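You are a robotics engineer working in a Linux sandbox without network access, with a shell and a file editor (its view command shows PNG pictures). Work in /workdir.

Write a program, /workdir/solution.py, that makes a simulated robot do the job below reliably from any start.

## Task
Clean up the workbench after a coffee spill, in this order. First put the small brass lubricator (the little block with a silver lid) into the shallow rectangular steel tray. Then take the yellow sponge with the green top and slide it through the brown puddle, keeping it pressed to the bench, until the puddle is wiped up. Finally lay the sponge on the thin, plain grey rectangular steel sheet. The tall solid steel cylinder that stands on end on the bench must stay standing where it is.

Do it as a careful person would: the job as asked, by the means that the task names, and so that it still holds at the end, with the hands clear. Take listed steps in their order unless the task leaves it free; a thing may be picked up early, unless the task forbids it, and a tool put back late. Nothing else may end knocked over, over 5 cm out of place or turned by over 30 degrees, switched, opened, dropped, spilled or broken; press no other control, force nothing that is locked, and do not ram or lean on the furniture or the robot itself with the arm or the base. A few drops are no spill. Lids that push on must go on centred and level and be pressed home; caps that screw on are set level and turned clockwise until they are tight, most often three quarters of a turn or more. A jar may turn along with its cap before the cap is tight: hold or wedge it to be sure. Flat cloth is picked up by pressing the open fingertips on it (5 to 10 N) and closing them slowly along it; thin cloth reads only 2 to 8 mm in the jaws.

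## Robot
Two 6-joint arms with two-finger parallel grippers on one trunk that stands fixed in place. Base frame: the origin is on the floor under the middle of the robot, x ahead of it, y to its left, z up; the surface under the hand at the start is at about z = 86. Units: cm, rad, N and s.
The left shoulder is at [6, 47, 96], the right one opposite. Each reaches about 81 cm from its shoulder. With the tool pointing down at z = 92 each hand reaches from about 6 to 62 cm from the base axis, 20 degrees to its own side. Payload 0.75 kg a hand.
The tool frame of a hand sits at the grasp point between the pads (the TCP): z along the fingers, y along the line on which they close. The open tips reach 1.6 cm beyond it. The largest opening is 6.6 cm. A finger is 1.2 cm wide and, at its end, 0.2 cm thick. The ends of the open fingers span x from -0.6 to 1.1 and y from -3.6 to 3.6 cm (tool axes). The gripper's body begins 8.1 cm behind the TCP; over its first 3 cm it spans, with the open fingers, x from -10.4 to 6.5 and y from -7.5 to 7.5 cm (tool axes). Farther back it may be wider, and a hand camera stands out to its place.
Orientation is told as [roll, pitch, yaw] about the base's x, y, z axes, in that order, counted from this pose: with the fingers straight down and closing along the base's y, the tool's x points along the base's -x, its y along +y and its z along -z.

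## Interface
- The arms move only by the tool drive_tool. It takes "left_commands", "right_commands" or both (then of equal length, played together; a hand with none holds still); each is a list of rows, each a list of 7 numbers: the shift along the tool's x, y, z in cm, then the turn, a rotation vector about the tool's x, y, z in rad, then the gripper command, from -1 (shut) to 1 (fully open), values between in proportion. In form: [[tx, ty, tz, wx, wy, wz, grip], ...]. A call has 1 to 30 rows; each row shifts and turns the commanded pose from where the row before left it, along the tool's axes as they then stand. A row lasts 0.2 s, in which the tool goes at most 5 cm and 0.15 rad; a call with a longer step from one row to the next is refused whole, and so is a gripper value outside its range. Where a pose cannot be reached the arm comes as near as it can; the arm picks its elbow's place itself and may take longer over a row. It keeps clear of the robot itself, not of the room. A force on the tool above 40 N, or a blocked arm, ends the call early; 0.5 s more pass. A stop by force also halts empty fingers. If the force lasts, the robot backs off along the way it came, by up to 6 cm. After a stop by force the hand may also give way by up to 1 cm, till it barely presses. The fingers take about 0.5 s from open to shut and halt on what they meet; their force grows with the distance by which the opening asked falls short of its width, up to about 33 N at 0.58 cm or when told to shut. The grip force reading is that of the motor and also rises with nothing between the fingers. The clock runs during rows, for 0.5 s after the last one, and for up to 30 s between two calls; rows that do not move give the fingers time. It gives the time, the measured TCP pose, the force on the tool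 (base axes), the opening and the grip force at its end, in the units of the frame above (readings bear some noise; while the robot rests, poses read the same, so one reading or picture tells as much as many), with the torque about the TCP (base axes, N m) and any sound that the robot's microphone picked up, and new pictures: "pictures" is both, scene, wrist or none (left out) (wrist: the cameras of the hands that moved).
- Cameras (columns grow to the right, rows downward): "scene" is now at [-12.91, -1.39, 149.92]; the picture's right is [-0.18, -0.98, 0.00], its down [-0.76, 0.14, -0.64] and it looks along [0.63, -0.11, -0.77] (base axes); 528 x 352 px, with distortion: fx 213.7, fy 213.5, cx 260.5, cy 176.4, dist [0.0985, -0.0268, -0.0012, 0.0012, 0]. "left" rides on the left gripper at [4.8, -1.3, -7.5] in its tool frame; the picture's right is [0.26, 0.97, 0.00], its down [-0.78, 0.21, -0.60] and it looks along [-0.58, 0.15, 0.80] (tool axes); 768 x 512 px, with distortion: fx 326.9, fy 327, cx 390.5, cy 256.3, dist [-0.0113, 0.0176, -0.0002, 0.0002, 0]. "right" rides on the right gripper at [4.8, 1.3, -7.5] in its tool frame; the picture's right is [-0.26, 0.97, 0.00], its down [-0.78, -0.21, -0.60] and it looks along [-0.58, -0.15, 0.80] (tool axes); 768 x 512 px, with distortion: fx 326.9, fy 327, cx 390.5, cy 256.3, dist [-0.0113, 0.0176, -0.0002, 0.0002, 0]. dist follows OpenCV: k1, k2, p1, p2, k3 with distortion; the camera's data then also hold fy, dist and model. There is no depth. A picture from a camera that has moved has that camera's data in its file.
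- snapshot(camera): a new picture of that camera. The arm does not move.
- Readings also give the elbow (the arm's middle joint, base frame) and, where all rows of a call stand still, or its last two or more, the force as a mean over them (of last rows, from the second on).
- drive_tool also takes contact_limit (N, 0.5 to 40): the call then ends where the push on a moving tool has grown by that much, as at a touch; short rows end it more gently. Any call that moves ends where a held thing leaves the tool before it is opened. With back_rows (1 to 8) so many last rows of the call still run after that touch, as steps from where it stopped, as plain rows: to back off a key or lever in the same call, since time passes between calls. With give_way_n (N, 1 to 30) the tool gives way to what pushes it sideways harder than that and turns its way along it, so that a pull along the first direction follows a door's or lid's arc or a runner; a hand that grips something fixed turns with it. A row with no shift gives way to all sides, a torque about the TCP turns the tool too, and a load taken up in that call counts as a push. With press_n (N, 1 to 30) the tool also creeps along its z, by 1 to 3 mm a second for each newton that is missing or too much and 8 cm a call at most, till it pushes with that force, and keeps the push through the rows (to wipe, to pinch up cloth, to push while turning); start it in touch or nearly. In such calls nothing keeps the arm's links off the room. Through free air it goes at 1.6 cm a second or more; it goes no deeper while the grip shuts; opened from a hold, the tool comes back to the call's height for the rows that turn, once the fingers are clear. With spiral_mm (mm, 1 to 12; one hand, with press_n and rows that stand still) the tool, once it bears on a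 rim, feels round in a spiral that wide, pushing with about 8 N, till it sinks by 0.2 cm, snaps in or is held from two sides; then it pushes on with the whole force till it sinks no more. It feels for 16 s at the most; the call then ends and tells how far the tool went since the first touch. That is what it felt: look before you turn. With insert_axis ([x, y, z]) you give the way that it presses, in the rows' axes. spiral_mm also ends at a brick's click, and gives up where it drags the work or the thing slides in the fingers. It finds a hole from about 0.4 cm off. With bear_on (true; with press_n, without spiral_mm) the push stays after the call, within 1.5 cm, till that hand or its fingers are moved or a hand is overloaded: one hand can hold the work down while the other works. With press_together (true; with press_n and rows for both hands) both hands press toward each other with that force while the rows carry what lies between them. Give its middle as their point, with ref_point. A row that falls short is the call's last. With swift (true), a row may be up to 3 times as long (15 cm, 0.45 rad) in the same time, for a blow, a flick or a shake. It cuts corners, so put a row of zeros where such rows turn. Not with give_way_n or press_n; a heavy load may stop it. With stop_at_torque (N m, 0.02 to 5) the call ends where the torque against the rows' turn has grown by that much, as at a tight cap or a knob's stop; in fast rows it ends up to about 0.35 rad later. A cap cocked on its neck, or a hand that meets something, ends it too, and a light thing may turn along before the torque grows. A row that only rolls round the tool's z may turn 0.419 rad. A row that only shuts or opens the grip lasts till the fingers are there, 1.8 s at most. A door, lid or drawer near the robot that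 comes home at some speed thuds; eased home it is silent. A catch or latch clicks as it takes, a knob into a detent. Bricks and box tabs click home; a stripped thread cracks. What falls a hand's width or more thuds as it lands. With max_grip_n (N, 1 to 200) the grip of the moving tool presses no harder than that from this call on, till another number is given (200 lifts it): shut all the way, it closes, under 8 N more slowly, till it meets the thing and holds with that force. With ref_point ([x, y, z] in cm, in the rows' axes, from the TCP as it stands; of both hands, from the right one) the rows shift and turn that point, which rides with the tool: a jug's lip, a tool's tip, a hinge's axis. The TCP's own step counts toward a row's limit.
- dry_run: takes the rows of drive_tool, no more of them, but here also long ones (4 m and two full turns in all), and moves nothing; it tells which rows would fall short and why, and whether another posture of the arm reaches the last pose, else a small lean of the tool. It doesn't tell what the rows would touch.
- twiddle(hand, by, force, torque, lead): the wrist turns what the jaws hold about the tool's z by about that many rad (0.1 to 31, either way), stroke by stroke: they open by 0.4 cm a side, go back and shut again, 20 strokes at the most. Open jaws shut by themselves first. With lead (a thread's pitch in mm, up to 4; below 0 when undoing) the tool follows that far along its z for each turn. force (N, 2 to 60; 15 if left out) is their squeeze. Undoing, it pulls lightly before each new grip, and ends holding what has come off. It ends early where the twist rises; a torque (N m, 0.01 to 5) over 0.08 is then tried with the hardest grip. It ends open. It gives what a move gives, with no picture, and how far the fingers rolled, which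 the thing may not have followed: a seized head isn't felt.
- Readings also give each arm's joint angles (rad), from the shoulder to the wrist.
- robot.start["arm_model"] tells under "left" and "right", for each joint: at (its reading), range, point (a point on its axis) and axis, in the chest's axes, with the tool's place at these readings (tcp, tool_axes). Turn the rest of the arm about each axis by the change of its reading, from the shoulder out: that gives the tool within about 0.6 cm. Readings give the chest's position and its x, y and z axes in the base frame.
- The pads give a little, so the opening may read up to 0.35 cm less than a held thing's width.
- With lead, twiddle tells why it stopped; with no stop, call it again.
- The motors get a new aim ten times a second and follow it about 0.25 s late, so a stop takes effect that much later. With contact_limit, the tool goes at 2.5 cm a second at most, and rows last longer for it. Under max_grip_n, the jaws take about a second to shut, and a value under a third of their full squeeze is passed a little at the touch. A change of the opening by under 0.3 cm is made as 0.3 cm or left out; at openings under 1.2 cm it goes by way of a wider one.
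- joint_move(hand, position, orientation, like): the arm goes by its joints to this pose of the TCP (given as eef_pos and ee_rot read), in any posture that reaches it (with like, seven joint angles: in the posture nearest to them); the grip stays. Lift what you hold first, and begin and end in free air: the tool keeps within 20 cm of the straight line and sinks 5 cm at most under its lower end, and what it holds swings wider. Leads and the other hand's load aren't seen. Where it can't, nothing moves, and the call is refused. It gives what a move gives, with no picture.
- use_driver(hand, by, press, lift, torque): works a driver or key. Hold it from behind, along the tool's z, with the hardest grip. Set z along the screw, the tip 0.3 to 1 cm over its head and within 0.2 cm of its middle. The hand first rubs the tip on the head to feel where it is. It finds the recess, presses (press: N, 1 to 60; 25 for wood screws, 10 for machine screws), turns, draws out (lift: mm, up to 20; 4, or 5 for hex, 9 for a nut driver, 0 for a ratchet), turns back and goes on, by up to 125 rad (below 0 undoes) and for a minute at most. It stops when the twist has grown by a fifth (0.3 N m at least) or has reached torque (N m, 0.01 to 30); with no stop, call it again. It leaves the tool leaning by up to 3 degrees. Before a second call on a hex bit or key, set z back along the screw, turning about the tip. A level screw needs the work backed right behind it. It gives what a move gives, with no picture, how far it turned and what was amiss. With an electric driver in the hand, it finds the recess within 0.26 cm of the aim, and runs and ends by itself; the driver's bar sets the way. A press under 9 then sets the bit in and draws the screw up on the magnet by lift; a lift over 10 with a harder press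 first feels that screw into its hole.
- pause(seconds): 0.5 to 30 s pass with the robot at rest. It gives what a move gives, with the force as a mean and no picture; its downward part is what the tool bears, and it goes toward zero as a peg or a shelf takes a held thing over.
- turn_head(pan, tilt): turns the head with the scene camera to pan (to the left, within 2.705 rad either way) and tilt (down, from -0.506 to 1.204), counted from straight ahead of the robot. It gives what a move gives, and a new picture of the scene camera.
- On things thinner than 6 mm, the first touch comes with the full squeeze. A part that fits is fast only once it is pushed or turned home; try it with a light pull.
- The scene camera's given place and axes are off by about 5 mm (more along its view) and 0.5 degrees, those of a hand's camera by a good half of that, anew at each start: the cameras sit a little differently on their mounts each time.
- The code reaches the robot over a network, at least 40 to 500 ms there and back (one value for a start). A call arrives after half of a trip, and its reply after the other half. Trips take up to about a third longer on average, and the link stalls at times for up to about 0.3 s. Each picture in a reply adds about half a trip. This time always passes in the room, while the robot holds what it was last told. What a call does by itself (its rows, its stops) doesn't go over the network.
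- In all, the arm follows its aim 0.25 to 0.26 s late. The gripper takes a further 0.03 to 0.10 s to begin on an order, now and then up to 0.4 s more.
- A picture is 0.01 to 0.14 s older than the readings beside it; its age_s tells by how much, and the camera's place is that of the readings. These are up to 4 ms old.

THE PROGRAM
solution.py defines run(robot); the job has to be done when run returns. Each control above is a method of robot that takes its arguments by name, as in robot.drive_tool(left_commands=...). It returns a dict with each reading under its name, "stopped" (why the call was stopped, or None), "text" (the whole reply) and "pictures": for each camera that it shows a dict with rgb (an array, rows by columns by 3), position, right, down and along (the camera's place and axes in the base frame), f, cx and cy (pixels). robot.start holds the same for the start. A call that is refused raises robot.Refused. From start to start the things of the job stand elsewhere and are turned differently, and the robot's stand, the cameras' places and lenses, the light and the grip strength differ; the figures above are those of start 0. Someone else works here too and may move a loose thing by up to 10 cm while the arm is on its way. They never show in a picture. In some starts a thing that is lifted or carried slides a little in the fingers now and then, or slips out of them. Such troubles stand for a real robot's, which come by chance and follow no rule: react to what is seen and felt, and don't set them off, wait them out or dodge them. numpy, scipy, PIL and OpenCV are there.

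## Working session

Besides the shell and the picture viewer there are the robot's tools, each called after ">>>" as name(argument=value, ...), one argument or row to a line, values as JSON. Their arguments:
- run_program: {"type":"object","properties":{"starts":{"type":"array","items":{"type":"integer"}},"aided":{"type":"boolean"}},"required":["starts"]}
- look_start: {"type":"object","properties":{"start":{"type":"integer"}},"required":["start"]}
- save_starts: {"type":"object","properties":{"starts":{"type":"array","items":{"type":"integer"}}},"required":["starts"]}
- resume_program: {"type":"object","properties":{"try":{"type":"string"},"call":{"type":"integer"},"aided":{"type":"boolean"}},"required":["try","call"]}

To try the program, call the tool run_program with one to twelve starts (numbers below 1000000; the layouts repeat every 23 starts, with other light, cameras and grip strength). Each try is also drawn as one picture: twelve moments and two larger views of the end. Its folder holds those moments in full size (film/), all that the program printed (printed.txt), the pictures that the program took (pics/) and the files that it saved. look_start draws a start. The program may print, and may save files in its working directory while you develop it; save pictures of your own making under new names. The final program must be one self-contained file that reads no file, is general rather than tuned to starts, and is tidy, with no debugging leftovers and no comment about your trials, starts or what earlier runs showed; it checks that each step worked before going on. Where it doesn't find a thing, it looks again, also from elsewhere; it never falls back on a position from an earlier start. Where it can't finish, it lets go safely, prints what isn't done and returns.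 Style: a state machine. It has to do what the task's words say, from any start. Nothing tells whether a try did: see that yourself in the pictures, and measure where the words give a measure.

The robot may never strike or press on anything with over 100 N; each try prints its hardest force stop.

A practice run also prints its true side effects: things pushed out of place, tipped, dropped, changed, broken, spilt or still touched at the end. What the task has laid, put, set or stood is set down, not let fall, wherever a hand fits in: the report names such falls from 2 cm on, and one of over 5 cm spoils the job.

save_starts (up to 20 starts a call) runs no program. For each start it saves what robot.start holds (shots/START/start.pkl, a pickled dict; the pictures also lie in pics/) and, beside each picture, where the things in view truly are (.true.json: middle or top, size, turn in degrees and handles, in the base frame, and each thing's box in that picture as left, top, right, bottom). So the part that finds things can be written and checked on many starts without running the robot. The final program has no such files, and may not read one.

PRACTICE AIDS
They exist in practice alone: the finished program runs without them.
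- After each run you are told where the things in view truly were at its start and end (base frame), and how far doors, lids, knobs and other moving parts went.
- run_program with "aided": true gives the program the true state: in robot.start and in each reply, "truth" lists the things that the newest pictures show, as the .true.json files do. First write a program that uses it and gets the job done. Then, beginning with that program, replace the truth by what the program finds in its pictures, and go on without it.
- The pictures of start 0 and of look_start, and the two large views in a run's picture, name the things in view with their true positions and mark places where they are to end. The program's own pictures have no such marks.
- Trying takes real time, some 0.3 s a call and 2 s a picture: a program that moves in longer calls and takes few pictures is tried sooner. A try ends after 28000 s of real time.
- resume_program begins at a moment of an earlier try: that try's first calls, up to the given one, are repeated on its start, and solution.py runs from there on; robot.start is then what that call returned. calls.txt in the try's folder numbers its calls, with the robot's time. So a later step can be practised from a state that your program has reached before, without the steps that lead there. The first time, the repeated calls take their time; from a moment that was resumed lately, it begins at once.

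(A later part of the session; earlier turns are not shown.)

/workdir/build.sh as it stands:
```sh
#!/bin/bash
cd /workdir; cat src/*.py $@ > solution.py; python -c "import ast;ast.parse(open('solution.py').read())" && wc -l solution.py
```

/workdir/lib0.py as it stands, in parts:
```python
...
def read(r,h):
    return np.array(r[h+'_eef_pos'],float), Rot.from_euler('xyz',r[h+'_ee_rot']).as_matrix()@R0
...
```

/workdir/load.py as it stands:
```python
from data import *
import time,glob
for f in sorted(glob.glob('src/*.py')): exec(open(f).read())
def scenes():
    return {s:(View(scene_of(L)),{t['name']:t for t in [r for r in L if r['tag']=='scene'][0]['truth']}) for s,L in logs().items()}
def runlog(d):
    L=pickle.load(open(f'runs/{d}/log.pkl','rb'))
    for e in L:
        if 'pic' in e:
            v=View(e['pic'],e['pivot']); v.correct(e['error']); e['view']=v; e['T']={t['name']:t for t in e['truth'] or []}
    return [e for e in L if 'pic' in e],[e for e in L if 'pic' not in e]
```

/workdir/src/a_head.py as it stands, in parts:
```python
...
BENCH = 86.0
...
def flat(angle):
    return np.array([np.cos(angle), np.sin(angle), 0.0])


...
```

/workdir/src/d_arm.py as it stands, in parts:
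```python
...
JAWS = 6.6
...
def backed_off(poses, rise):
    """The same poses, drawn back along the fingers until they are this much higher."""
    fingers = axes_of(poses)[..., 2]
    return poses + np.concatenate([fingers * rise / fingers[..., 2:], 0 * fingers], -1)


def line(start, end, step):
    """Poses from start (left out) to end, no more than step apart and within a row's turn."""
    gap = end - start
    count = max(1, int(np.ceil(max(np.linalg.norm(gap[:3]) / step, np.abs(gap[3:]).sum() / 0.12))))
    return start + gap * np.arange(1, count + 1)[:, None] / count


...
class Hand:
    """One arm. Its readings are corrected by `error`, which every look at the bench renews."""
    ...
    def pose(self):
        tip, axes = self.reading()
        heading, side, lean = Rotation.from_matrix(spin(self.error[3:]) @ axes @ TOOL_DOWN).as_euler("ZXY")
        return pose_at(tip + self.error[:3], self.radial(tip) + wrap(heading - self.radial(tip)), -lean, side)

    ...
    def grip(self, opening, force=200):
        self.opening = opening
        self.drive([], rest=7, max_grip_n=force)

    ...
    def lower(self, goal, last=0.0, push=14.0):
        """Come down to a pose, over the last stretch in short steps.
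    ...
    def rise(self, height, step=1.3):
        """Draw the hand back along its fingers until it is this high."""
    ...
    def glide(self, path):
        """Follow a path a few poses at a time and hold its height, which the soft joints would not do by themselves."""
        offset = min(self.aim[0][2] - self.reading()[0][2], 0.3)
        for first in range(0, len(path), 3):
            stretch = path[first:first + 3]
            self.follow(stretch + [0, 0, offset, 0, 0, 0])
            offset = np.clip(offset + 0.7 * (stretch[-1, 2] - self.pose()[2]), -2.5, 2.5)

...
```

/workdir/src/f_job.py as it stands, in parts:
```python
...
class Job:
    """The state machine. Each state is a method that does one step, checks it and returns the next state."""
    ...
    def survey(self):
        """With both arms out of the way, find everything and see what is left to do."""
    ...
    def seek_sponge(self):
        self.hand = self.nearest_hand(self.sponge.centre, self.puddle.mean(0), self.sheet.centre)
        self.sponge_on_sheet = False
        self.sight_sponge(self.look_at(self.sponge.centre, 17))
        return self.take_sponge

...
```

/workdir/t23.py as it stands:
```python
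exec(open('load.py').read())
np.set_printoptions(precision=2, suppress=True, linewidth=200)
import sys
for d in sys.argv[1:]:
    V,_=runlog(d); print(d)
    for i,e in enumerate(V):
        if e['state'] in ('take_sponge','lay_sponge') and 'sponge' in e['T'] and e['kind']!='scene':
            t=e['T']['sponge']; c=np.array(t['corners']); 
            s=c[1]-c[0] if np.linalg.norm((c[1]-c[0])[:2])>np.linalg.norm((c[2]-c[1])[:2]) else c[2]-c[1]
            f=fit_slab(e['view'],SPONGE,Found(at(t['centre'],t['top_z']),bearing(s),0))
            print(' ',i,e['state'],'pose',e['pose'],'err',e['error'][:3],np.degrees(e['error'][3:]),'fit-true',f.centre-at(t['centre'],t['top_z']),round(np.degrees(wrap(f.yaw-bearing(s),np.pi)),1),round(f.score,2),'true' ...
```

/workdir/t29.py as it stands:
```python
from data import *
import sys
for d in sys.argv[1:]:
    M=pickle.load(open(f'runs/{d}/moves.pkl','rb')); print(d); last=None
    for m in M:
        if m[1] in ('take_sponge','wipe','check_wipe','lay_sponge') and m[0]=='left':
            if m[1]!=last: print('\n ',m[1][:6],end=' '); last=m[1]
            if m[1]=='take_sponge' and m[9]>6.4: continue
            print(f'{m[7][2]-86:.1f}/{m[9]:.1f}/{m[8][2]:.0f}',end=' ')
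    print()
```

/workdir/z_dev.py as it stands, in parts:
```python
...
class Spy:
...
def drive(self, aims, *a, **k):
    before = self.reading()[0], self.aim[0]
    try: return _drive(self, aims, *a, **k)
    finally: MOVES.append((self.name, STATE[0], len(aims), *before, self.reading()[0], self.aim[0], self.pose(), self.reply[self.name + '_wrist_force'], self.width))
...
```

View /workdir/runs/013_start54/film.png

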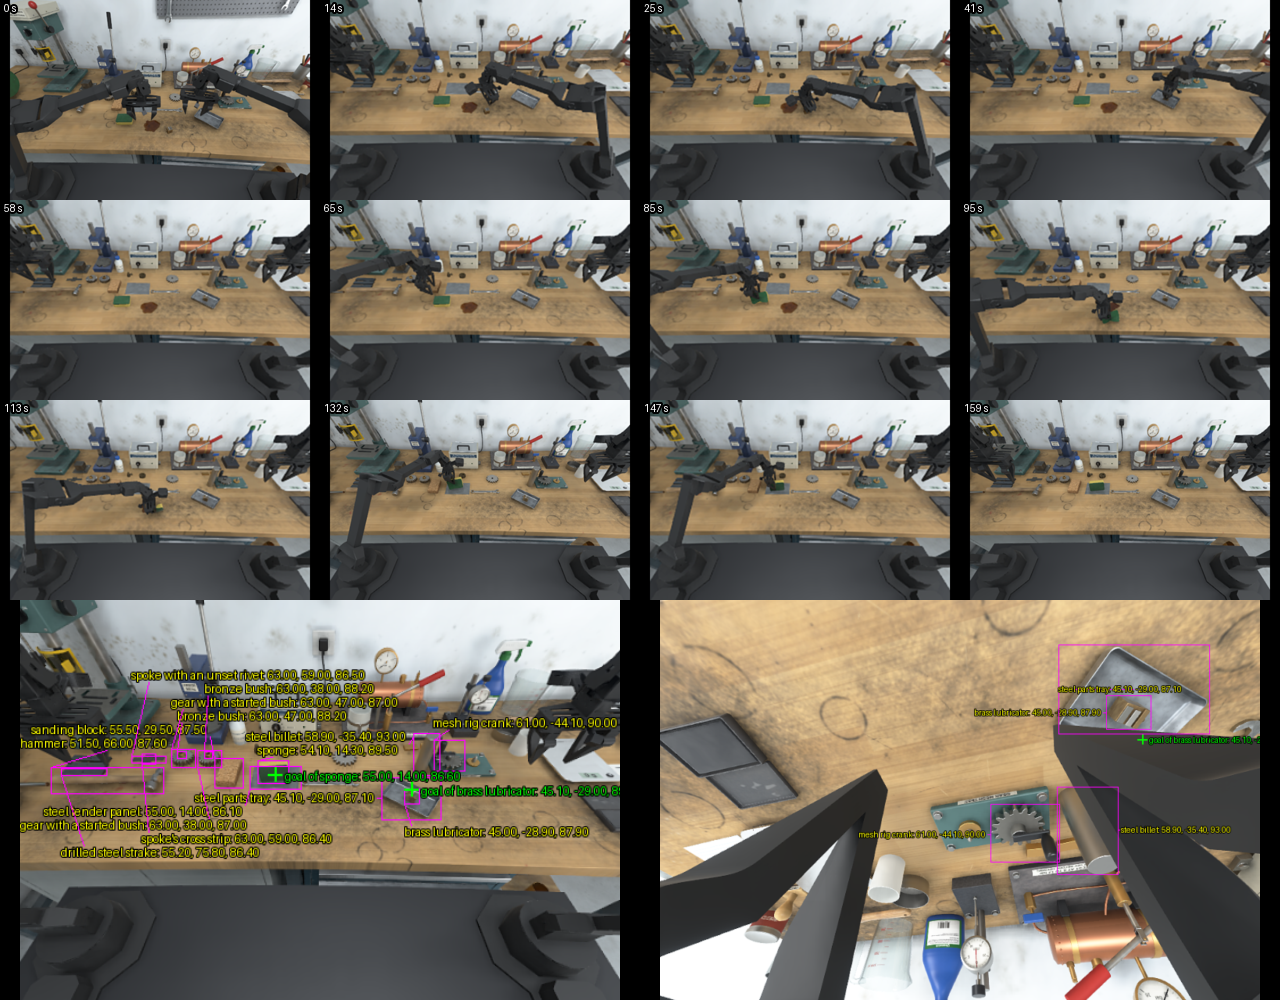

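```bash
cd /workdir && cat > e_sp.py <<'EOF'

CONFIGS = [(1.0, 5.5, 'side'), (1.5, 5.5, 'side'), (1.0, 5.0, 'side'), (1.5, 5.0, 'long'), (1.0, 4.5, 'side'), (1.5, 5.0, 'side')]
def run(robot):
    global SPONGE_GRIP
    robot = Spy(robot); job = Job(robot); out = open('exp.txt', 'w'); ims = []
    def show(tag, keep=False):
        h = job.hand; F = h.reply['left_wrist_force'][2]; gf = h.reply['left_grasp_force']
        r = robot.snapshot(camera='left'); t = [t for t in r.get('truth', []) if t['name'] == 'sponge'][0]
        if keep: ims.append(cv2.resize(r['pictures']['left']['rgb'], (256, 171), interpolation=cv2.INTER_AREA))
        print(f"{tag}[tip {h.pose()[2]-86:.1f} w{h.width:.1f} g{gf:.0f} F{F:.0f} c{t['centre'][2]-86:.1f} h{t['top_z']-t['centre'][2]:.1f}]", end=' ', file=out, flush=True)
    try:
        for SPONGE_GRIP, opening, mode in CONFIGS:
            print('\n', SPONGE_GRIP, opening, mode, end=': ', file=out)
            job.block_in_tray = True; job.survey()
            def grasp(goal, *a):
                job.hand.lower(goal); job.hand.grip(opening); job.taken_at = job.hand.pose()
            job.grasp = grasp
            s = job.seek_sponge()
            while s == job.take_sponge: s = s()
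            h = job.hand; home = job.taken_at.copy(); show('grip', True)
            h.rise(home[2] + 4); h.drive([], rest=15); show('up', True)
            h.lower(backed_off(home, -0.7), last=1.4, push=7); show('press')
            p = h.pose(); way = np.r_[flat(p[3] + (np.pi / 2 if mode == 'side' else 0)), 0, 0, 0]
            if way[:2] @ (np.array([36, 15]) - p[:2]) < 0: way = -way
            for k in range(2):
                h.glide(line(p, p + 8 * way, 1.2)); show('out', k == 1)
                h.glide(line(p + 8 * way, p, 1.2)); show('back', k == 1)
            h.rise(home[2] + 4); show('up', True)
            h.lower(home, last=1.2, push=5); job.taken_at = None; h.grip(JAWS); show('open')
            h.rise(BENCH + 4.2, 0.55); show('off', True); h.rise(BENCH + 6); show('clear')
    except Exception: traceback.print_exc()
    ims += [ims[0] * 0] * (-len(ims) % 6)
    cv2.imwrite('mont.png', np.vstack([np.hstack(ims[i:i + 6]) for i in range(0, len(ims), 6)])[..., ::-1])
EOF
./build.sh z_dev.py e_sp.py
```

```text
1246 solution.py
```

>>> run_program(
  starts=[0,1],
  aided=true,
)

```text
start 0: the program crashed; ended at 30 s after 22 calls; force stops 0; side effects: sponge is still touched; sponge was laid on the spill, not wiped over it; picture: runs/014_start0/film.png
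truly, at the start (base frame, cm): brass lubricator middle [39.1, -15.4, 87.5], turned 62.0 degrees; steel parts tray middle [55.6, -27.6, 87.1], turned -18.0 degrees; sponge middle [38.0, 23.9, 87.6]; steel tender panel middle [54.1, 16.4, 86.1], turned -90.0 degrees; steel billet middle [34.6, -42.6, 93.0], turned -75.0 degrees; 15 mm spanner middle [52.0, -4.5, 86.4], turned -88.0 degrees; new change gear middle [65.0, -10.0, 86.6], turned -90.0 degrees; sanding block middle [55.5, 29.5, 87.5], turned -2.0 degrees; top tool chest drawer middle [41.6, -29.0, 66.5], slid to 0.0 (shut 0.0, open 37.5); mesh rig crank middle [61.0, -44.1, 90.0], turned to 0.0 degrees (shut 0.0, open 360.0)
truly, at the end (base frame, cm): brass lubricator middle [39.1, -15.4, 87.5], turned 62.0 degrees; steel parts tray middle [55.6, -27.6, 87.1], turned -18.0 degrees; sponge middle [38.0, 23.7, 87.6]; steel tender panel middle [54.1, 16.4, 86.1], turned -90.0 degrees; steel billet middle [34.6, -42.6, 93.0], turned -75.0 degrees; sanding block middle [55.5, 29.5, 87.5], turned -2.0 degrees; bronze bush middle [63.0, 38.0, 88.2], slid to 0.0 (shut 0.0, open 1.3); gear with a started bush middle [63.0, 38.0, 87.0], turned -90.0 degrees; sooty clack valve middle [68.4, 21.2, 87.8], turned -60.0 degrees; 15 mm spanner middle [52.0, -4.5, 86.4], turned -88.0 degrees; oily eccentric middle [68.0, 12.0, 86.8], turned -40.0 degrees; bronze bush middle [63.0, 47.0, 88.2], slid to 0.0 (shut 0.0, open 1.3); gear with a started bush middle [63.0, 47.0, 87.0], turned -90.0 degrees; hammer middle [51.5, 66.0, 87.6], turned -88.0 degrees; mesh rig crank middle [61.0, -44.1, 90.0], turned to 0.0 degrees (shut 0.0, open 360.0); cleaning fluid bottle middle [75.0, 29.5, 91.5], turned -80.0 degrees
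truly, parts that move: top tool chest drawer slides from 0 (shut) to 375 (open) mm: 0 at the start, 0 to 0 on the way, 0 at the end; mesh rig crank turns from 0 (shut) to 360 (open) degrees: 0 at the start, 0 to 0 on the way, 0 at the end; bronze bush slides from 0 (shut) to 13 (open) mm: 0 at the start, 0 to 0 on the way, 0 at the end; spoke's cross strip turns from 0 (shut) to 360 (open) degrees: 0 at the start, 0 to 0 on the way, 0 at the end
Traceback (most recent call last):
  File "solution.py", line 1232, in run
    while s == job.take_sponge: s = s()
                                    ~^^
  File "solution.py", line 1173, in g
    note(f'== {name} #{self.robot.n} t={self.robot.t:.0f}'); STATE[0] = name; SEQ.append(name); return f(self)
                                                                                                       ~^^^^^^
  File "solution.py", line 1104, in take_sponge
    self.grasp(goal + change, 9, 2, 6.1)
    ~~~~~~~~~~^^^^^^^^^^^^^^^^^^^^^^^^^^
  File "solution.py", line 1229, in grasp
    job.hand.lower(goal); job.hand.grip(opening); job.taken_at = job.hand.pose()
                          ~~~~~~~~~~~~~^^^^^^^^^
  File "solution.py", line 671, in grip
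    self.drive([], rest=7, max_grip_n=force)
    ~~~~~~~~~~^^^^^^^^^^^^^^^^^^^^^^^^^^^^^^
  File "solution.py", line 1183, in drive
    try: return _drive(self, aims, *a, **k)
                ~~~~~~^^^^^^^^^^^^^^^^^^^^^
  File "solution.py", line 661, in drive
    raise Setback(f"the {self.name} arm stopped: {trouble}")
<run_path>.Setback: the left arm stopped: stopped in row 2 (left hand): the held thing left the tool; the commanded pose is now the measured one
Traceback (most recent call last):
  File "solution.py", line 1245, in run
    ims += [ims[0] * 0] * (-len(ims) % 6)
            ~~~^^^
IndexError: list index out of range

start 1: the program ran to its end; ended at 55 s after 42 calls; force stops 0; side effects: sponge is still touched; sponge was laid on the spill, not wiped over it; picture: runs/014_start1/film.png
truly, at the start (base frame, cm): brass lubricator middle [30.2, -11.0, 87.5], turned -165.0 degrees; steel parts tray middle [45.4, -21.7, 87.1], turned -177.0 degrees; sponge middle [33.7, 17.5, 87.6]; steel tender panel middle [51.1, 16.1, 86.1], turned -176.0 degrees; steel billet middle [45.1, -44.6, 93.0], turned -54.0 degrees; 15 mm spanner middle [52.0, -4.5, 86.4], turned -88.0 degrees; sanding block middle [55.5, 29.5, 87.5], turned -2.0 degrees
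truly, at the end (base frame, cm): brass lubricator middle [30.2, -11.0, 87.5], turned -165.0 degrees; steel parts tray middle [45.4, -21.7, 87.1], turned -177.0 degrees; sponge middle [37.9, 12.7, 87.7]; steel tender panel middle [51.1, 16.1, 86.1], turned -176.0 degrees; steel billet middle [45.1, -44.6, 93.0], turned -54.0 degrees; 15 mm spanner middle [52.0, -4.5, 86.4], turned -88.0 degrees; sanding block middle [55.5, 29.5, 87.5], turned -2.0 degrees; oily eccentric middle [68.0, 12.0, 86.8], turned -40.0 degrees; sooty clack valve middle [68.4, 21.3, 87.8], turned -60.0 degrees; new change gear middle [65.0, -10.0, 86.6], turned -90.0 degrees; bronze bush middle [63.0, 38.0, 88.2], slid to 0.0 (shut 0.0, open 1.3); gear with a started bush middle [63.0, 38.0, 87.0], turned -90.0 degrees; mesh rig crank middle [61.0, -44.1, 90.0], turned to 0.0 degrees (shut 0.0, open 360.0); bath timer middle [75.8, 15.5, 91.2], turned to 0.0 degrees (shut 0.0, open 180.0); cleaning fluid bottle middle [75.0, 29.5, 91.5], turned -80.0 degrees; cleaning fluid cap middle [75.0, 29.5, 96.6], turned -80.0 degrees
truly, parts that move: bronze bush slides from 0 (shut) to 13 (open) mm: 0 at the start, 0 to 0 on the way, 0 at the end; spoke's cross strip turns from 0 (shut) to 360 (open) degrees: 0 at the start, 0 to 0 on the way, 0 at the end; mesh rig crank turns from 0 (shut) to 360 (open) degrees: 0 at the start, 0 to 0 on the way, 0 at the end; bath timer turns from 0 (shut) to 180 (open) degrees: 0 at the start, 0 to 0 on the way, 0 at the end
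Traceback (most recent call last):
  File "solution.py", line 1240, in run
    h.glide(line(p + 8 * way, p, 1.2)); show('back', k == 1)
    ~~~~~~~^^^^^^^^^^^^^^^^^^^^^^^^^^^
  File "solution.py", line 737, in glide
    self.follow(stretch + [0, 0, offset, 0, 0, 0])
    ~~~~~~~~~~~^^^^^^^^^^^^^^^^^^^^^^^^^^^^^^^^^^^
  File "solution.py", line 664, in follow
    self.drive([(pose[:3] - self.error[:3], spin(-self.error[3:]) @ axes_of(pose)) for pose in poses])
    ~~~~~~~~~~^^^^^^^^^^^^^^^^^^^^^^^^^^^^^^^^^^^^^^^^^^^^^^^^^^^^^^^^^^^^^^^^^^^^^^^^^^^^^^^^^^^^^^^^
  File "solution.py", line 1183, in drive
    try: return _drive(self, aims, *a, **k)
                ~~~~~~^^^^^^^^^^^^^^^^^^^^^
  File "solution.py", line 661, in drive
    raise Setback(f"the {self.name} arm stopped: {trouble}")
<run_path>.Setback: the left arm stopped: stopped in row 3 (left hand): the held thing left the tool; the commanded pose is now the measured one
```

```bash
cd /workdir && cat runs/014_start1/exp.txt; echo; tail -22 runs/014_start1/dev.txt | cut -c1-100; tail -3 runs/014_start0/dev.txt | cut -c1-120; for d in 013_start58 013_start61; do grep -B3 -A3 "held thing" runs/$d/dev.txt | cut -c1-130; done; python t29.py 013_start61 013_start49 013_start52 013_start53 013_start56 013_start19 | cut -c1-420
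```

```text
 1.0 5.5 side: grip[tip 0.9 w5.4 g3 F4 c1.6 h1.6] up[tip 5.1 w5.4 g4 F-7 c5.7 h1.7] press[tip 0.4 w5.4 g3 F13 c1.6 h1.6] out[tip 0.4 w5.6 g5 F11 c1.6 h1.8] 
  #18 t=29.5 l n=1 p=[33.43 18.1  88.66] F=[-2.9, 5.2, -4.7] w=5.42 gf=3.4  
  #19 t=30.4 l n=1 p=[33.49 17.68 89.62] F=[-2.8, 4.7, -5.8] w=5.42 gf=3.5  
  #20 t=31.4 l n=1 p=[33.23 17.28 90.51] F=[1.2, 0.0, -9.6] w=5.42 gf=2.9  
  #21 t=32.3 l n=1 p=[33.14 17.19 91.81] F=[1.1, -0.3, -9.3] w=5.42 gf=3.4  
  #22 t=33.2 l n=1 p=[32.91 16.92 92.59] F=[1.8, -1.1, -8.6] w=5.42 gf=3.3  
  #23 t=37.0 l n=15 p=[32.95 16.84 92.73] F=[1.9, -2.1, -7.4] w=5.42 gf=3.5  
  #25 t=38.2 l n=1 p=[32.99 16.71 92.54] F=[8.2, -12.9, -0.6] w=5.42 gf=3.4  
  #26 t=39.2 l n=1 p=[32.91 16.83 91.97] F=[5.6, -11.1, 0.7] w=5.42 gf=3.7  
  #27 t=40.1 l n=1 p=[33.1  17.06 91.48] F=[5.3, -8.1, 2.3] w=5.42 gf=3.4  
  #28 t=41.0 l n=1 p=[33.29 17.04 91.19] F=[1.4, -3.8, 5.3] w=5.42 gf=3.6  
  #29 t=42.0 l n=1 p=[33.31 17.31 90.57] F=[1.2, -2.2, 6.2] w=5.42 gf=3.5  
  #30 t=42.9 l n=1 p=[33.44 17.44 89.87] F=[0.4, -2.4, 6.5] w=5.42 gf=3.5  
  #31 t=43.9 l n=1 p=[33.57 17.48 89.25] F=[0.5, -2.3, 6.3] w=5.42 gf=3.7  
  #32 t=44.8 l n=1 p=[33.64 17.56 88.83] F=[0.8, -2.7, 6.7] w=5.42 gf=2.7  
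  #33 t=45.8 l n=1 p=[33.74 17.6  88.56] F=[1.1, -2.8, 7.8] w=5.42 gf=3.8  
  #34 t=46.8 l n=1 p=[33.77 17.64 88.38] F=[2.0, -4.5, 8.9] w=5.42 gf=2.8  
  #35 t=47.7 l n=1 p=[33.81 17.67 88.24] F=[-0.3, -3.1, 10.3] w=5.42 gf=3.7  
  #36 t=48.7 l n=1 p=[33.85 17.69 88.03] F=[-0.9, -4.6, 12.7] w=5.42 gf=3.4  
  #38 t=51.1 l n=3 p=[35.89 15.32 87.99] F=[-15.9, 18.7, 13.2] w=5.68 gf=6.7  
  #39 t=52.5 l n=3 p=[38.19 12.7  88.  ] F=[-16.3, 18.6, 10.3] w=5.65 gf=6.4  
  #40 t=53.4 l n=1 p=[38.92 11.89 88.02] F=[-15.3, 18.6, 11.2] w=5.64 gf=4.8  
  #42 t=55.3 l n=3 p=[38.   12.97 88.19] F=[-4.8, 8.0, -0.4] w=5.58 gf=2.1 stopped in row 3 (left ha
  #20 t=27.6 l n=1 p=[37.66 23.92 89.19] F=[2.2, -3.6, 8.0] w=6.6 gf=0.0  
  #21 t=28.6 l n=1 p=[37.71 23.9  88.87] F=[1.9, -2.0, 8.1] w=6.6 gf=0.2  
  #22 t=30.2 l n=7 p=[37.73 23.88 88.74] F=[-1.8, 1.7, 0.9] w=5.43 gf=3.4 stopped in row 2 (left hand): the held thing l
  #103 t=129.5 l n=3 p=[36.17  0.12 89.29] F=[-4.7, 16.9, 4.8] w=0.05 gf=14.8  
  #104 t=130.8 l n=3 p=[34.52  0.62 88.98] F=[15.5, -14.4, 9.9] w=0.05 gf=14.8  
  #105 t=132.1 l n=3 p=[32.37  3.03 88.33] F=[12.1, -11.4, 5.3] w=0.05 gf=15.4  
  #106 t=133.2 l n=3 p=[31.79  3.05 88.09] F=[-3.9, 7.9, -2.0] w=0.0 gf=6.5 stopped in row 1 (left hand): the held thing left the 
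== let_go #106 t=133
  #107 t=136.1 l n=7 p=[31.86  3.08 88.11] F=[-2.7, 4.0, -1.8] w=6.58 gf=0.0  
  #108 t=137.3 l n=1 p=[31.76  3.27 88.03] F=[3.0, -4.2, -1.7] w=6.58 gf=0.2  
  #17 t=23.5 r n=1 p=[ 31.8  -24.19  88.79] F=[0.8, 2.0, -10.9] w=2.34 gf=33.2  
  #18 t=24.3 r n=1 p=[ 32.24 -24.2   89.86] F=[0.3, 1.9, -10.8] w=2.34 gf=33.3  
  #19 t=25.0 r n=1 p=[ 32.49 -24.35  91.2 ] F=[0.0, 1.4, -10.0] w=2.43 gf=0.2  
  #20 t=26.3 r n=1 p=[ 32.57 -24.65  92.39] F=[2.9, 2.5, 2.6] w=0.0 gf=24.0 stopped in row 1 (right hand): the held thing left the
== let_go #20 t=26
  #21 t=28.6 r n=7 p=[ 32.58 -24.64  92.4 ] F=[-5.3, -2.6, -1.0] w=6.59 gf=0.0  
  #22 t=29.4 r n=1 p=[ 32.48 -24.79  92.91] F=[-1.9, 0.4, -8.7] w=6.59 gf=0.1  
013_start61

  take_s 1.7/3.0/10 
  wipe 2.1/2.6/-3 3.0/1.7/-6 4.0/1.5/-8 5.2/1.1/-11 5.9/1.1/-8 6.4/1.1/2 6.0/1.1/1 5.9/1.1/0 5.9/1.1/1 5.7/1.1/2 
  take_s 1.7/4.5/2 
  wipe 1.6/4.5/-6 2.5/4.2/-4 3.4/4.2/-9 4.8/4.2/-10 6.0/4.2/-6 6.4/4.2/1 5.8/4.2/1 5.0/4.2/2 4.2/4.2/2 3.4/4.2/2 2.5/4.2/2 2.2/4.2/3 1.9/4.2/3 1.7/4.2/3 1.5/4.2/4 1.4/4.3/6 1.2/4.3/7 1.1/4.3/9 1.0/4.3/10 1.0/4.3/6 1.1/4.3/6 1.1/4.3/6 1.1/4.3/6 1.1/4.3/7 0.9/4.3/8 0.8/4.3/9 0.8/4.3/8 0.8/4.3/6 0.7/4.3/6 0.7/4.3/6 0.9/4.3/4 0.9/4.3/2 1.0/4.3/-0 1.5/4.2/3 1.3/4.3/5 1.2/4.3/4 1.1/4.3/6 
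  check_ 1.2/4.3/-1 1.4/4.3/-6 2.2/4.2/-9 3.5/4.2/-10 5.2/4.2/-6 5.8/4.2/-4 6.1/4.2/-1 5.7/4.2/-1 5.6/4.2/-2 
  lay_sp 5.6/4.2/-1 5.0/4.2/2 4.0/4.2/1 3.2/4.2/1 2.9/4.2/0 2.6/4.2/1 2.5/4.2/3 2.4/4.2/6 2.1/4.3/7 1.8/6.5/5 1.6/6.5/1 1.5/6.5/-5 2.4/6.5/-4 2.4/6.5/-4 2.4/6.5/-7 2.7/6.5/-8 3.2/6.5/-8 3.4/6.5/-8 3.7/6.5/-7 4.6/6.5/-3 5.4/6.5/-9 6.1/6.5/-8 
013_start49

  take_s 1.7/4.2/1 
  wipe 1.6/4.1/-8 2.7/4.0/-8 3.8/4.0/-10 5.1/4.0/-10 5.7/4.0/-10 6.4/4.0/-3 5.8/4.0/-4 5.6/4.0/-4 5.8/4.0/-4 5.1/4.0/-2 4.5/4.0/2 3.9/4.0/6 3.3/4.0/7 2.4/4.0/7 1.9/4.0/5 1.6/4.0/3 1.4/4.0/1 1.2/4.0/4 1.1/4.0/6 1.1/4.0/8 1.0/4.0/12 0.7/4.0/14 0.6/4.1/13 0.7/4.1/14 0.7/4.1/12 0.7/4.1/13 0.8/4.0/6 0.7/4.0/7 0.8/4.0/4 0.8/4.0/5 0.8/4.0/4 0.6/4.0/12 0.5/4.0/10 0.5/4.0/9 0.6/4.0/9 0.6/4.0/9 0.7/4.0/8 0.7/4.0/9 
  check_ 1.0/4.0/2 1.3/4.0/-6 2.0/4.0/-10 3.2/4.0/-10 4.3/4.0/-10 5.7/4.0/-9 6.1/4.0/-2 5.9/4.0/-4 5.7/4.0/-4 
  lay_sp 5.8/4.0/-2 5.2/4.0/-0 4.5/4.0/3 4.1/4.0/6 3.1/4.0/6 2.7/4.0/4 2.4/4.0/5 1.8/4.0/1 1.8/6.6/2 1.9/6.6/-3 2.2/6.6/-5 2.2/6.6/-5 2.5/6.6/-7 2.8/6.6/-7 3.1/6.6/-9 3.5/6.6/-8 3.6/6.6/-10 4.0/6.6/-10 5.4/6.6/-10 6.2/6.6/-10 
013_start52

  take_s 1.4/4.5/6 
  wipe 1.6/4.3/-9 2.6/4.3/-11 4.0/4.3/-11 5.3/4.3/-12 5.7/4.3/-1 5.4/4.3/-1 5.5/4.3/-3 5.3/4.3/-4 5.3/4.3/-2 5.4/4.3/-3 4.7/4.3/-0 4.1/4.3/4 3.6/4.3/6 2.8/4.3/6 2.0/4.3/6 1.7/4.3/5 1.5/4.3/6 1.3/4.3/6 1.1/4.3/7 0.9/4.3/10 0.8/4.3/12 0.8/4.3/15 0.9/4.3/15 0.9/4.3/15 0.9/4.3/11 0.9/4.4/11 0.8/4.4/12 0.8/4.4/13 0.7/4.3/13 0.6/4.4/16 0.7/4.4/14 0.7/4.4/13 0.7/4.3/12 0.7/4.3/10 0.6/4.3/9 0.6/4.3/8 0.5/4.3/7 0.5/4.3/3 0.8/
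  check_ 0.9/4.3/-4 1.2/4.3/-9 2.4/4.3/-10 3.7/4.3/-10 5.1/4.3/-10 5.7/4.3/-4 5.4/4.3/-4 5.3/4.3/-5 5.4/4.3/-4 
  lay_sp 5.5/4.3/-1 5.2/4.3/7 4.4/4.3/7 3.6/4.3/7 2.8/4.3/7 2.5/4.3/6 2.2/4.3/6 1.7/4.3/3 1.4/6.6/1 1.4/6.6/-2 2.0/6.6/-4 2.3/6.6/-5 2.9/6.6/-5 3.0/6.6/-6 3.6/6.6/-7 3.8/6.6/-7 4.1/6.6/-8 5.2/6.6/-8 5.7/6.6/-9 
013_start53

  take_s 1.5/3.9/5 
  wipe 2.0/3.3/-6 3.1/3.2/-8 4.3/3.2/-11 5.5/3.2/-10 5.8/3.2/-1 5.8/3.2/-3 5.6/3.2/0 5.6/3.2/-4 5.5/3.2/-4 5.6/3.2/-4 5.0/3.2/3 4.5/3.2/7 3.8/3.2/6 3.0/3.2/6 2.2/3.2/6 1.9/3.2/6 1.6/3.3/6 1.4/3.3/6 1.2/3.3/7 1.0/3.3/8 0.9/3.3/10 0.9/3.3/14 0.8/3.3/8 0.8/3.3/8 0.8/3.3/8 0.8/3.3/8 0.8/3.3/7 0.7/3.3/7 0.6/3.3/12 0.7/3.3/10 0.8/3.3/10 0.8/3.3/10 0.8/3.3/10 0.8/3.3/8 0.8/3.3/8 1.0/3.3/3 0.9/3.3/6 0.9/3.3/5 0.9/3.3/6 
  check_ 0.9/3.3/-0 1.2/3.3/-6 2.0/3.2/-9 3.1/3.2/-10 4.4/3.2/-9 5.6/3.2/-10 5.7/3.2/4 5.7/3.2/-1 5.9/3.2/-4 5.6/3.2/-3 5.6/3.2/-3 5.5/3.2/-1 
  lay_sp 5.5/3.2/-1 5.1/3.2/5 4.4/3.2/6 3.6/3.2/7 3.0/3.2/5 2.6/3.2/4 2.3/3.3/4 2.1/3.3/2 1.8/3.3/5 1.6/6.6/4 1.6/6.6/-2 1.5/6.6/-5 1.9/6.6/-5 2.3/6.6/-6 2.5/6.6/-7 2.5/6.6/-8 3.0/6.6/-8 3.4/6.6/-8 3.9/6.6/-10 5.2/6.6/-10 6.0/6.6/-9 
013_start56

  take_s 1.2/2.3/4 
  wipe 1.1/2.3/-5 1.9/2.3/-8 3.3/2.3/-10 4.6/2.3/-9 5.5/2.4/-5 5.0/2.3/-1 5.2/2.3/-1 5.5/2.3/-3 6.3/2.3/-2 5.3/2.3/-2 4.6/2.3/-0 3.8/2.3/2 3.0/2.3/1 2.4/2.3/3 1.7/2.3/1 1.6/2.3/3 1.4/2.3/5 1.4/2.3/6 1.3/2.3/9 1.2/2.3/11 1.2/2.3/7 1.3/2.3/7 1.3/2.3/7 1.3/2.3/8 1.3/2.3/9 1.3/2.3/9 1.0/2.3/12 1.0/2.3/12 0.9/2.3/10 0.9/2.3/9 0.9/2.3/8 1.0/2.3/7 1.0/2.3/5 1.3/2.3/4 1.3/2.3/6 1.3/2.3/6 1.3/2.3/8 1.3/2.3/7 
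  check_ 1.3/2.3/3 1.5/2.3/-4 2.2/2.3/-7 3.0/2.3/-9 4.3/2.3/-9 5.2/2.3/-9 5.8/2.3/-3 5.3/2.3/-3 5.2/2.3/-2 5.2/2.3/-3 
  lay_sp 5.2/2.3/1 4.9/2.3/4 4.1/2.3/5 3.3/2.3/6 2.6/2.3/3 2.2/2.3/1 2.1/2.3/2 2.0/2.3/5 2.0/2.3/7 1.8/2.3/12 1.4/6.6/6 1.4/6.6/4 1.4/6.6/3 1.4/6.6/1 2.0/6.6/-4 2.4/6.6/-5 3.0/6.6/-5 3.2/6.6/-5 3.5/6.6/-6 3.6/6.6/-3 3.7/6.6/-7 4.3/6.6/-8 5.5/6.6/-7 6.0/6.6/-8 
013_start19

  take_s 1.4/4.1/8 
  wipe 1.8/3.8/-5 2.9/3.5/-8 4.1/2.8/-10 5.4/2.0/-8 5.9/1.9/-1 5.6/1.9/-0 5.6/1.9/-1 5.5/1.9/-3 5.3/1.9/-3 5.4/1.9/-4 4.7/1.9/0 3.9/1.9/-1 3.3/1.9/2 2.9/1.9/6 2.6/1.9/11 2.0/1.9/12 1.9/1.9/14 1.6/1.9/14 1.6/1.9/17 1.7/1.9/13 2.0/1.9/16 1.8/1.9/17 1.5/1.8/11 1.4/1.8/9 1.4/1.8/10 1.5/1.7/14 1.8/1.8/14 2.2/1.8/13 1.6/1.5/10 1.5/1.5/15 1.7/1.4/14 1.8/1.3/14 2.1/1.4/17 2.5/1.4/17 1.5/1.2/12 1.3/1.2/15 1.4/1.1/12 
  check_ 1.6/1.1/6 1.9/1.1/-2 2.7/1.1/-4 3.6/1.1/-6 4.3/1.1/-8 5.3/1.1/-8 6.1/1.1/-3 5.6/1.1/-3 5.3/1.1/-2 5.4/1.1/-3 5.4/1.1/-1 
```

```bash
cd /workdir && python - <<'EOF'
s=open('e_sp.py').read()
s=s.replace("CONFIGS = [(1.0, 5.5, 'side'), (1.5, 5.5, 'side'), (1.0, 5.0, 'side'), (1.5, 5.0, 'long'), (1.0, 4.5, 'side'), (1.5, 5.0, 'side')]",
"CONFIGS = [(1.1, 4.7, 'side'), (1.5, 4.7, 'side'), (1.1, 5.0, 'side'), (1.5, 4.7, 'long'), (1.1, 4.4, 'side'), (1.9, 4.7, 'side'), (1.5, 4.3, 'side')]")
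s=s.replace("    def show(tag","""    _d = Hand.drive
    def tolerant(self, *a, **k):
        try: _d(self, *a, **k)
        except Setback as e:
            if 'left the tool' not in str(e): raise
            print('STOP', end=' ', file=out)
    Hand.drive = tolerant
    def show(tag""")
s=s.replace("job.block_in_tray = True; job.survey()","job.block_in_tray = True; job.survey()")
s=s.replace("show('out', k == 1)","k and show('out', True)").replace("show('back', k == 1)","k and show('back', True)")
open('e_sp.py','w').write(s)
EOF
./build.sh z_dev.py e_sp.py
```

```text
1253 solution.py
```

>>> run_program(
  starts=[0,54],
  aided=true,
)

```text
start 0: the program ran to its end; ended at 219 s after 197 calls; force stops 1, the hardest at 40 N; side effects: sponge was dropped, not set down; sponge was let fall 9 cm into its place; picture: runs/015_start0/film.png
truly, at the start (base frame, cm): brass lubricator middle [39.1, -15.4, 87.5], turned 62.0 degrees; steel parts tray middle [55.6, -27.6, 87.1], turned -18.0 degrees; sponge middle [38.0, 23.9, 87.6]; steel tender panel middle [54.1, 16.4, 86.1], turned -90.0 degrees; steel billet middle [34.6, -42.6, 93.0], turned -75.0 degrees; 15 mm spanner middle [52.0, -4.5, 86.4], turned -88.0 degrees; new change gear middle [65.0, -10.0, 86.6], turned -90.0 degrees; sanding block middle [55.5, 29.5, 87.5], turned -2.0 degrees; top tool chest drawer middle [41.6, -29.0, 66.5], slid to 0.0 (shut 0.0, open 37.5); mesh rig crank middle [61.0, -44.1, 90.0], turned to 0.0 degrees (shut 0.0, open 360.0)
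truly, at the end (base frame, cm): brass lubricator middle [39.1, -15.4, 87.5], turned 62.0 degrees; steel parts tray middle [55.6, -27.6, 87.1], turned -18.0 degrees; sponge middle [31.0, 35.9, 89.3]; steel tender panel middle [54.1, 16.4, 86.1], turned -90.0 degrees; steel billet middle [34.6, -42.6, 93.0], turned -75.0 degrees; sanding block middle [55.5, 29.5, 87.5], turned -2.0 degrees; hammer middle [51.5, 66.0, 87.6], turned -88.0 degrees; bronze bush middle [63.0, 38.0, 88.2], slid to 0.0 (shut 0.0, open 1.3); gear with a started bush middle [63.0, 38.0, 87.0], turned -90.0 degrees; bronze bush middle [63.0, 47.0, 88.2], slid to 0.0 (shut 0.0, open 1.3); gear with a started bush middle [63.0, 47.0, 87.0], turned -90.0 degrees; mesh rig crank middle [61.0, -44.1, 90.0], turned to 0.0 degrees (shut 0.0, open 360.0); sooty clack valve middle [68.4, 21.2, 87.8], turned -60.0 degrees; spoke's cross strip middle [63.0, 59.0, 86.4], turned to 0.0 degrees (shut 0.0, open 360.0); spoke with an unset rivet middle [63.0, 59.0, 86.5], turned -85.0 degrees; oily eccentric middle [68.0, 12.0, 86.8], turned -40.0 degrees
truly, parts that move: top tool chest drawer slides from 0 (shut) to 375 (open) mm: 0 at the start, 0 to 0 on the way, 0 at the end; mesh rig crank turns from 0 (shut) to 360 (open) degrees: 0 at the start, 0 to 0 on the way, 0 at the end; bronze bush slides from 0 (shut) to 13 (open) mm: 0 at the start, 0 to 0 on the way, 0 at the end; spoke's cross strip turns from 0 (shut) to 360 (open) degrees: 0 at the start, 0 to 0 on the way, 0 at the end; bath timer turns from 0 (shut) to 180 (open) degrees: 0 at the start, 0 to 0 on the way, 0 at the end
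Traceback (most recent call last):
  File "solution.py", line 1246, in run
    h.glide(line(p, p + 8 * way, 1.2)); k and show('out', True)
    ~~~~~~~^^^^^^^^^^^^^^^^^^^^^^^^^^^
  File "solution.py", line 737, in glide
    self.follow(stretch + [0, 0, offset, 0, 0, 0])
    ~~~~~~~~~~~^^^^^^^^^^^^^^^^^^^^^^^^^^^^^^^^^^^
  File "solution.py", line 664, in follow
    self.drive([(pose[:3] - self.error[:3], spin(-self.error[3:]) @ axes_of(pose)) for pose in poses])
    ~~~~~~~~~~^^^^^^^^^^^^^^^^^^^^^^^^^^^^^^^^^^^^^^^^^^^^^^^^^^^^^^^^^^^^^^^^^^^^^^^^^^^^^^^^^^^^^^^^
  File "solution.py", line 1221, in tolerant
    try: _d(self, *a, **k)
         ~~^^^^^^^^^^^^^^^
  File "solution.py", line 1183, in drive
    try: return _drive(self, aims, *a, **k)
                ~~~~~~^^^^^^^^^^^^^^^^^^^^^
  File "solution.py", line 661, in drive
    raise Setback(f"the {self.name} arm stopped: {trouble}")
<run_path>.Setback: the left arm stopped: stopped in row 3 (left hand): the force on the tool passed its limit at 40 N (the readings are from after the stop); the commanded pose is now the measured one

start 54: the program ran to its end; ended at 51 s after 48 calls; force stops 1, the hardest at 40 N; side effects: sponge was laid on the spill, not wiped over it; picture: runs/015_start54/film.png
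truly, at the start (base frame, cm): brass lubricator middle [34.8, -4.4, 87.5], turned 23.0 degrees; steel parts tray middle [45.1, -29.0, 87.1], turned -127.0 degrees; sponge middle [41.9, 22.0, 87.6]; steel tender panel middle [55.0, 14.0, 86.1], turned -90.0 degrees; steel billet middle [58.9, -35.4, 93.0], turned 89.0 degrees; 15 mm spanner middle [52.0, -4.5, 86.4], turned -88.0 degrees; new change gear middle [65.0, -10.0, 86.6], turned -90.0 degrees; sanding block middle [55.5, 29.5, 87.5], turned -2.0 degrees; top tool chest drawer middle [41.6, -29.0, 66.5], slid to 0.0 (shut 0.0, open 37.5)
truly, at the end (base frame, cm): brass lubricator middle [34.8, -4.4, 87.5], turned 23.0 degrees; steel parts tray middle [45.1, -29.0, 87.1], turned -127.0 degrees; sponge middle [36.3, 21.7, 89.3]; steel tender panel middle [55.0, 14.0, 86.1], turned -90.0 degrees; steel billet middle [58.9, -35.4, 93.0], turned 89.0 degrees; sanding block middle [55.5, 29.5, 87.5], turned -2.0 degrees; 15 mm spanner middle [52.0, -4.5, 86.4], turned -88.0 degrees; bronze bush middle [63.0, 38.0, 88.2], slid to 0.0 (shut 0.0, open 1.3); gear with a started bush middle [63.0, 38.0, 87.0], turned -90.0 degrees; sooty clack valve middle [68.4, 21.2, 87.8], turned -60.0 degrees; oily eccentric middle [68.0, 12.0, 86.8], turned -40.0 degrees; mesh rig crank middle [61.0, -44.1, 90.0], turned to 0.0 degrees (shut 0.0, open 360.0); bronze bush middle [63.0, 47.0, 88.2], slid to 0.0 (shut 0.0, open 1.3); gear with a started bush middle [63.0, 47.0, 87.0], turned -90.0 degrees; hammer middle [51.5, 66.0, 87.6], turned -88.0 degrees; cleaning fluid bottle middle [75.0, 29.5, 91.5], turned -80.0 degrees
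truly, parts that move: top tool chest drawer slides from 0 (shut) to 375 (open) mm: 0 at the start, 0 to 0 on the way, 0 at the end; bronze bush slides from 0 (shut) to 13 (open) mm: 0 at the start, 0 to 0 on the way, 0 at the end; spoke's cross strip turns from 0 (shut) to 360 (open) degrees: 0 at the start, 0 to 0 on the way, 0 at the end; mesh rig crank turns from 0 (shut) to 360 (open) degrees: 0 at the start, 0 to 0 on the way, 0 at the end; bath timer turns from 0 (shut) to 180 (open) degrees: 0 at the start, 0 to 0 on the way, 0 at the end
Traceback (most recent call last):
  File "solution.py", line 1247, in run
    h.glide(line(p + 8 * way, p, 1.2)); k and show('back', True)
    ~~~~~~~^^^^^^^^^^^^^^^^^^^^^^^^^^^
  File "solution.py", line 737, in glide
    self.follow(stretch + [0, 0, offset, 0, 0, 0])
    ~~~~~~~~~~~^^^^^^^^^^^^^^^^^^^^^^^^^^^^^^^^^^^
  File "solution.py", line 664, in follow
    self.drive([(pose[:3] - self.error[:3], spin(-self.error[3:]) @ axes_of(pose)) for pose in poses])
    ~~~~~~~~~~^^^^^^^^^^^^^^^^^^^^^^^^^^^^^^^^^^^^^^^^^^^^^^^^^^^^^^^^^^^^^^^^^^^^^^^^^^^^^^^^^^^^^^^^
  File "solution.py", line 1221, in tolerant
    try: _d(self, *a, **k)
         ~~^^^^^^^^^^^^^^^
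  File "solution.py", line 1183, in drive
    try: return _drive(self, aims, *a, **k)
                ~~~~~~^^^^^^^^^^^^^^^^^^^^^
  File "solution.py", line 661, in drive
    raise Setback(f"the {self.name} arm stopped: {trouble}")
<run_path>.Setback: the left arm stopped: stopped in row 3 (left hand): the force on the tool passed its limit at 40 N (the readings are from after the stop); the commanded pose is now the measured one
```

```bash
cd /workdir && cat runs/015_start0/exp.txt runs/015_start54/exp.txt | sed 's/tip //g'
```

```text
 1.1 4.7 side: grip[1.0 w4.8 g6 F3 c1.6 h1.6] up[4.9 w4.8 g5 F-9 c5.4 h1.6] press[0.4 w4.8 g6 F16 c1.5 h1.8] STOP STOP STOP out[0.3 w4.8 g4 F2 c1.6 h1.7] back[0.4 w4.8 g4 F-1 c1.6 h1.7] up[4.7 w4.8 g5 F-11 c5.5 h1.7] open[0.9 w6.6 g0 F2 c1.6 h1.6] off[4.0 w6.6 g0 F-8 c2.0 h2.1] clear[5.9 w6.6 g0 F-11 c3.5 h2.5] 
 1.5 4.7 side: grip[1.4 w4.8 g4 F10 c2.1 h2.5] up[5.5 w4.7 g1 F-8 c4.9 h3.4] press[1.4 w4.7 g2 F19 c2.1 h3.1] STOP out[0.9 w4.7 g0 F9 c2.6 h4.0] back[1.6 w4.5 g0 F14 c1.6 h2.1] up[5.1 w4.7 g0 F-11 c1.6 h1.6] open[1.9 w6.5 g0 F12 c1.5 h1.9] off[4.2 w6.6 g0 F-11 c1.6 h1.6] clear[6.1 w6.6 g0 F-11 c1.6 h1.6] 
 1.1 5.0 side: grip[0.8 w5.0 g3 F8 c2.5 h3.0] up[5.0 w4.9 g0 F-9 c3.5 h3.5] press[0.3 w4.9 g0 F9 c3.3 h3.2] 
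 1.1 4.7 side: grip[0.8 w4.7 g0 F4 c3.3 h3.2] up[5.0 w4.7 g0 F-8 c3.3 h3.2] press[0.3 w4.8 g2 F15 c3.3 h3.2] 
```

```bash
cd /workdir && python - <<'EOF'
import cv2,numpy as np
a=cv2.imread('runs/015_start0/mont.png'); b=cv2.imread('runs/015_start54/mont.png'); cv2.imwrite('v/m1.png',np.vstack([a,b]))
EOF
awk '/== take_sponge/,0' runs/015_start54/dev.txt | cut -c1-150 | head -32; python t23.py 013_start48 013_start56 013_start54 013_start52 | cut -c1-200 | grep -v "pose .* 10[0-9]\.[0-9]* "
```

```text
== take_sponge #5 t=10
   matched [41.84 21.89 87.1  -1.54  0.3   0.  ]
  #6 t=13.9 l n=13 p=[41.67 25.26 98.25] F=[-1.8, -1.0, 5.2] w=6.59 gf=0.1  
  #7 t=14.8 l n=1 p=[41.58 25.33 97.74] F=[0.3, 0.2, 5.0] w=6.59 gf=0.1  
  look left pose [41.59 24.9  96.1  -1.54  0.31 -0.02] err [ 0.07 -0.32  0.  ] [ 0.28 -1.02  1.96] [(15, 23), (59, 72)] 1.4s
   track_slab (array([41.9 , 21.83, 89.01]), 92, 0.98)
   matched [41.9  21.83 87.1  -1.54  0.3   0.  ]
  #9 t=16.8 l n=4 p=[41.78 22.98 91.85] F=[2.5, 0.4, 6.0] w=6.59 gf=0.0  
  #10 t=17.6 l n=1 p=[41.75 23.04 91.31] F=[-1.7, 1.1, 4.4] w=6.59 gf=0.1  
  look left pose [41.71 22.56 89.65 -1.54  0.31  0.01] err [-0.01 -0.37 -0.01] [-0.01 -1.05  1.74] [(3, 4), (22, 26), (86, 154)] 2.0s
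   track_slab (array([41.9 , 21.88, 89.08]), 92, 0.84)
  #12 t=19.5 l n=1 p=[41.68 23.2  90.99] F=[-12.2, 5.3, -0.5] w=6.59 gf=0.1  
  #13 t=20.3 l n=1 p=[41.87 23.2  91.27] F=[-11.8, 5.4, -1.7] w=6.59 gf=0.0  
  #14 t=21.1 l n=1 p=[42.   23.29 91.3 ] F=[-11.7, 6.3, -0.7] w=6.59 gf=0.0  
  #15 t=21.8 l n=1 p=[42.06 23.12 91.36] F=[-3.9, 3.2, 2.0] w=6.59 gf=0.0  
  #16 t=22.6 l n=1 p=[41.99 23.03 91.37] F=[3.8, -2.7, 3.4] w=6.59 gf=0.1  
  #17 t=23.4 l n=1 p=[42.01 23.13 91.32] F=[4.7, -2.0, 3.3] w=6.59 gf=0.1  
  #18 t=24.3 l n=1 p=[42.08 23.14 90.98] F=[1.9, -0.8, 7.0] w=6.59 gf=0.0  
  #19 t=25.0 l n=1 p=[42.   22.87 90.21] F=[1.1, -0.8, 8.1] w=6.59 gf=0.0  
  #20 t=25.8 l n=1 p=[41.89 22.64 89.58] F=[0.7, 0.5, 8.5] w=6.59 gf=0.0  
  #21 t=26.6 l n=1 p=[41.81 22.42 88.73] F=[1.9, 0.5, 5.9] w=6.59 gf=0.0  
  #22 t=28.7 l n=7 p=[41.85 22.43 88.34] F=[1.8, -0.6, 4.4] w=4.7 gf=0.1  
  #24 t=29.6 l n=1 p=[41.45 22.72 88.3 ] F=[-0.6, -1.4, -6.4] w=4.7 gf=0.1  
  #25 t=30.3 l n=1 p=[41.62 22.9  89.09] F=[0.2, -0.8, -9.8] w=4.7 gf=0.1  
  #26 t=31.1 l n=1 p=[41.84 22.97 90.41] F=[0.6, 0.4, -9.0] w=4.7 gf=0.0  
  #27 t=31.9 l n=1 p=[41.95 23.43 91.72] F=[-0.2, -0.2, -8.8] w=4.7 gf=0.1  
  #28 t=32.6 l n=1 p=[41.85 23.5  92.34] F=[1.7, -0.7, -9.1] w=4.7 gf=0.0  
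  #29 t=36.2 l n=15 p=[41.91 23.53 92.5 ] F=[2.6, -2.6, -8.1] w=4.7 gf=0.0  
  #31 t=37.0 l n=1 p=[42.06 23.52 92.36] F=[12.4, -5.9, 0.2] w=4.7 gf=0.1  
  #32 t=37.8 l n=1 p=[41.94 23.51 91.88] F=[9.0, -3.6, 1.8] w=4.7 gf=0.0  
  #33 t=38.5 l n=1 p=[41.9  23.3  91.56] F=[5.0, -1.4, 4.8] w=4.7 gf=0.1  
  #34 t=39.3 l n=1 p=[41.82 23.11 91.14] F=[1.8, -0.4, 6.4] w=4.7 gf=0.0  
013_start48
  11 take_sponge pose [45.21 26.17 96.31 -1.64  0.56 -0.04] err [ 1.19  0.85 -0.13] [1.98 1.56 0.52] fit-true [ 1.23  0.72 -0.05] -0.9 0.86 true [44.1, 19.7, 87.6] 89.2
  12 take_sponge pose [45.05 21.97 90.16 -1.63  0.56  0.  ] err [ 0.94  0.79 -0.18] [2.07 1.33 0.37] fit-true [ 1.2   0.68 -0.05] -0.8 0.67 true [44.1, 19.7, 87.6] 89.2
013_start56
  8 take_sponge pose [39.35 16.48 96.84  0.    0.42 -0.01] err [-0.1  -0.8   0.48] [ 1.1  -3.39 -1.53] fit-true [-0.22  0.09 -0.12] -0.3 0.94 true [43.8, 16.9, 87.6] 89.2
  9 take_sponge pose [42.34 16.89 90.08  0.02  0.41 -0.01] err [-0.24 -0.91  0.38] [ 1.   -2.98 -2.11] fit-true [-0.22  0.07 -0.09] -0.3 0.8 true [43.8, 16.9, 87.6] 89.2
013_start54
  8 take_sponge pose [41.74 24.91 96.54 -1.54  0.3  -0.02] err [ 0.06 -0.29  0.03] [ 0.19 -1.    1.91] fit-true [-0.01 -0.13 -0.14] -0.6 0.98 true [41.9, 22.0, 87.6] 89.2
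  9 take_sponge pose [41.68 22.57 90.1  -1.54  0.31 -0.  ] err [-0.05 -0.34  0.01] [-0.02 -1.02  1.66] fit-true [-0.04 -0.09 -0.11] -0.6 0.87 true [41.9, 22.0, 87.6] 89.2
013_start52
  11 take_sponge pose [34.09 34.49 96.69 -1.3   0.32  0.  ] err [0.07 0.9  0.31] [-1.96  2.37  1.67] fit-true [ 0.11  0.8  -0.11] 1.0 0.98 true [34.6, 31.0, 87.6] 89.2
  12 take_sponge pose [34.53 32.59 90.14 -1.3   0.31  0.  ] err [0.1  0.95 0.25] [-1.8   2.48  2.01] fit-true [ 0.12  0.84 -0.05] 0.9 0.86 true [34.6, 31.0, 87.6] 89.2
```

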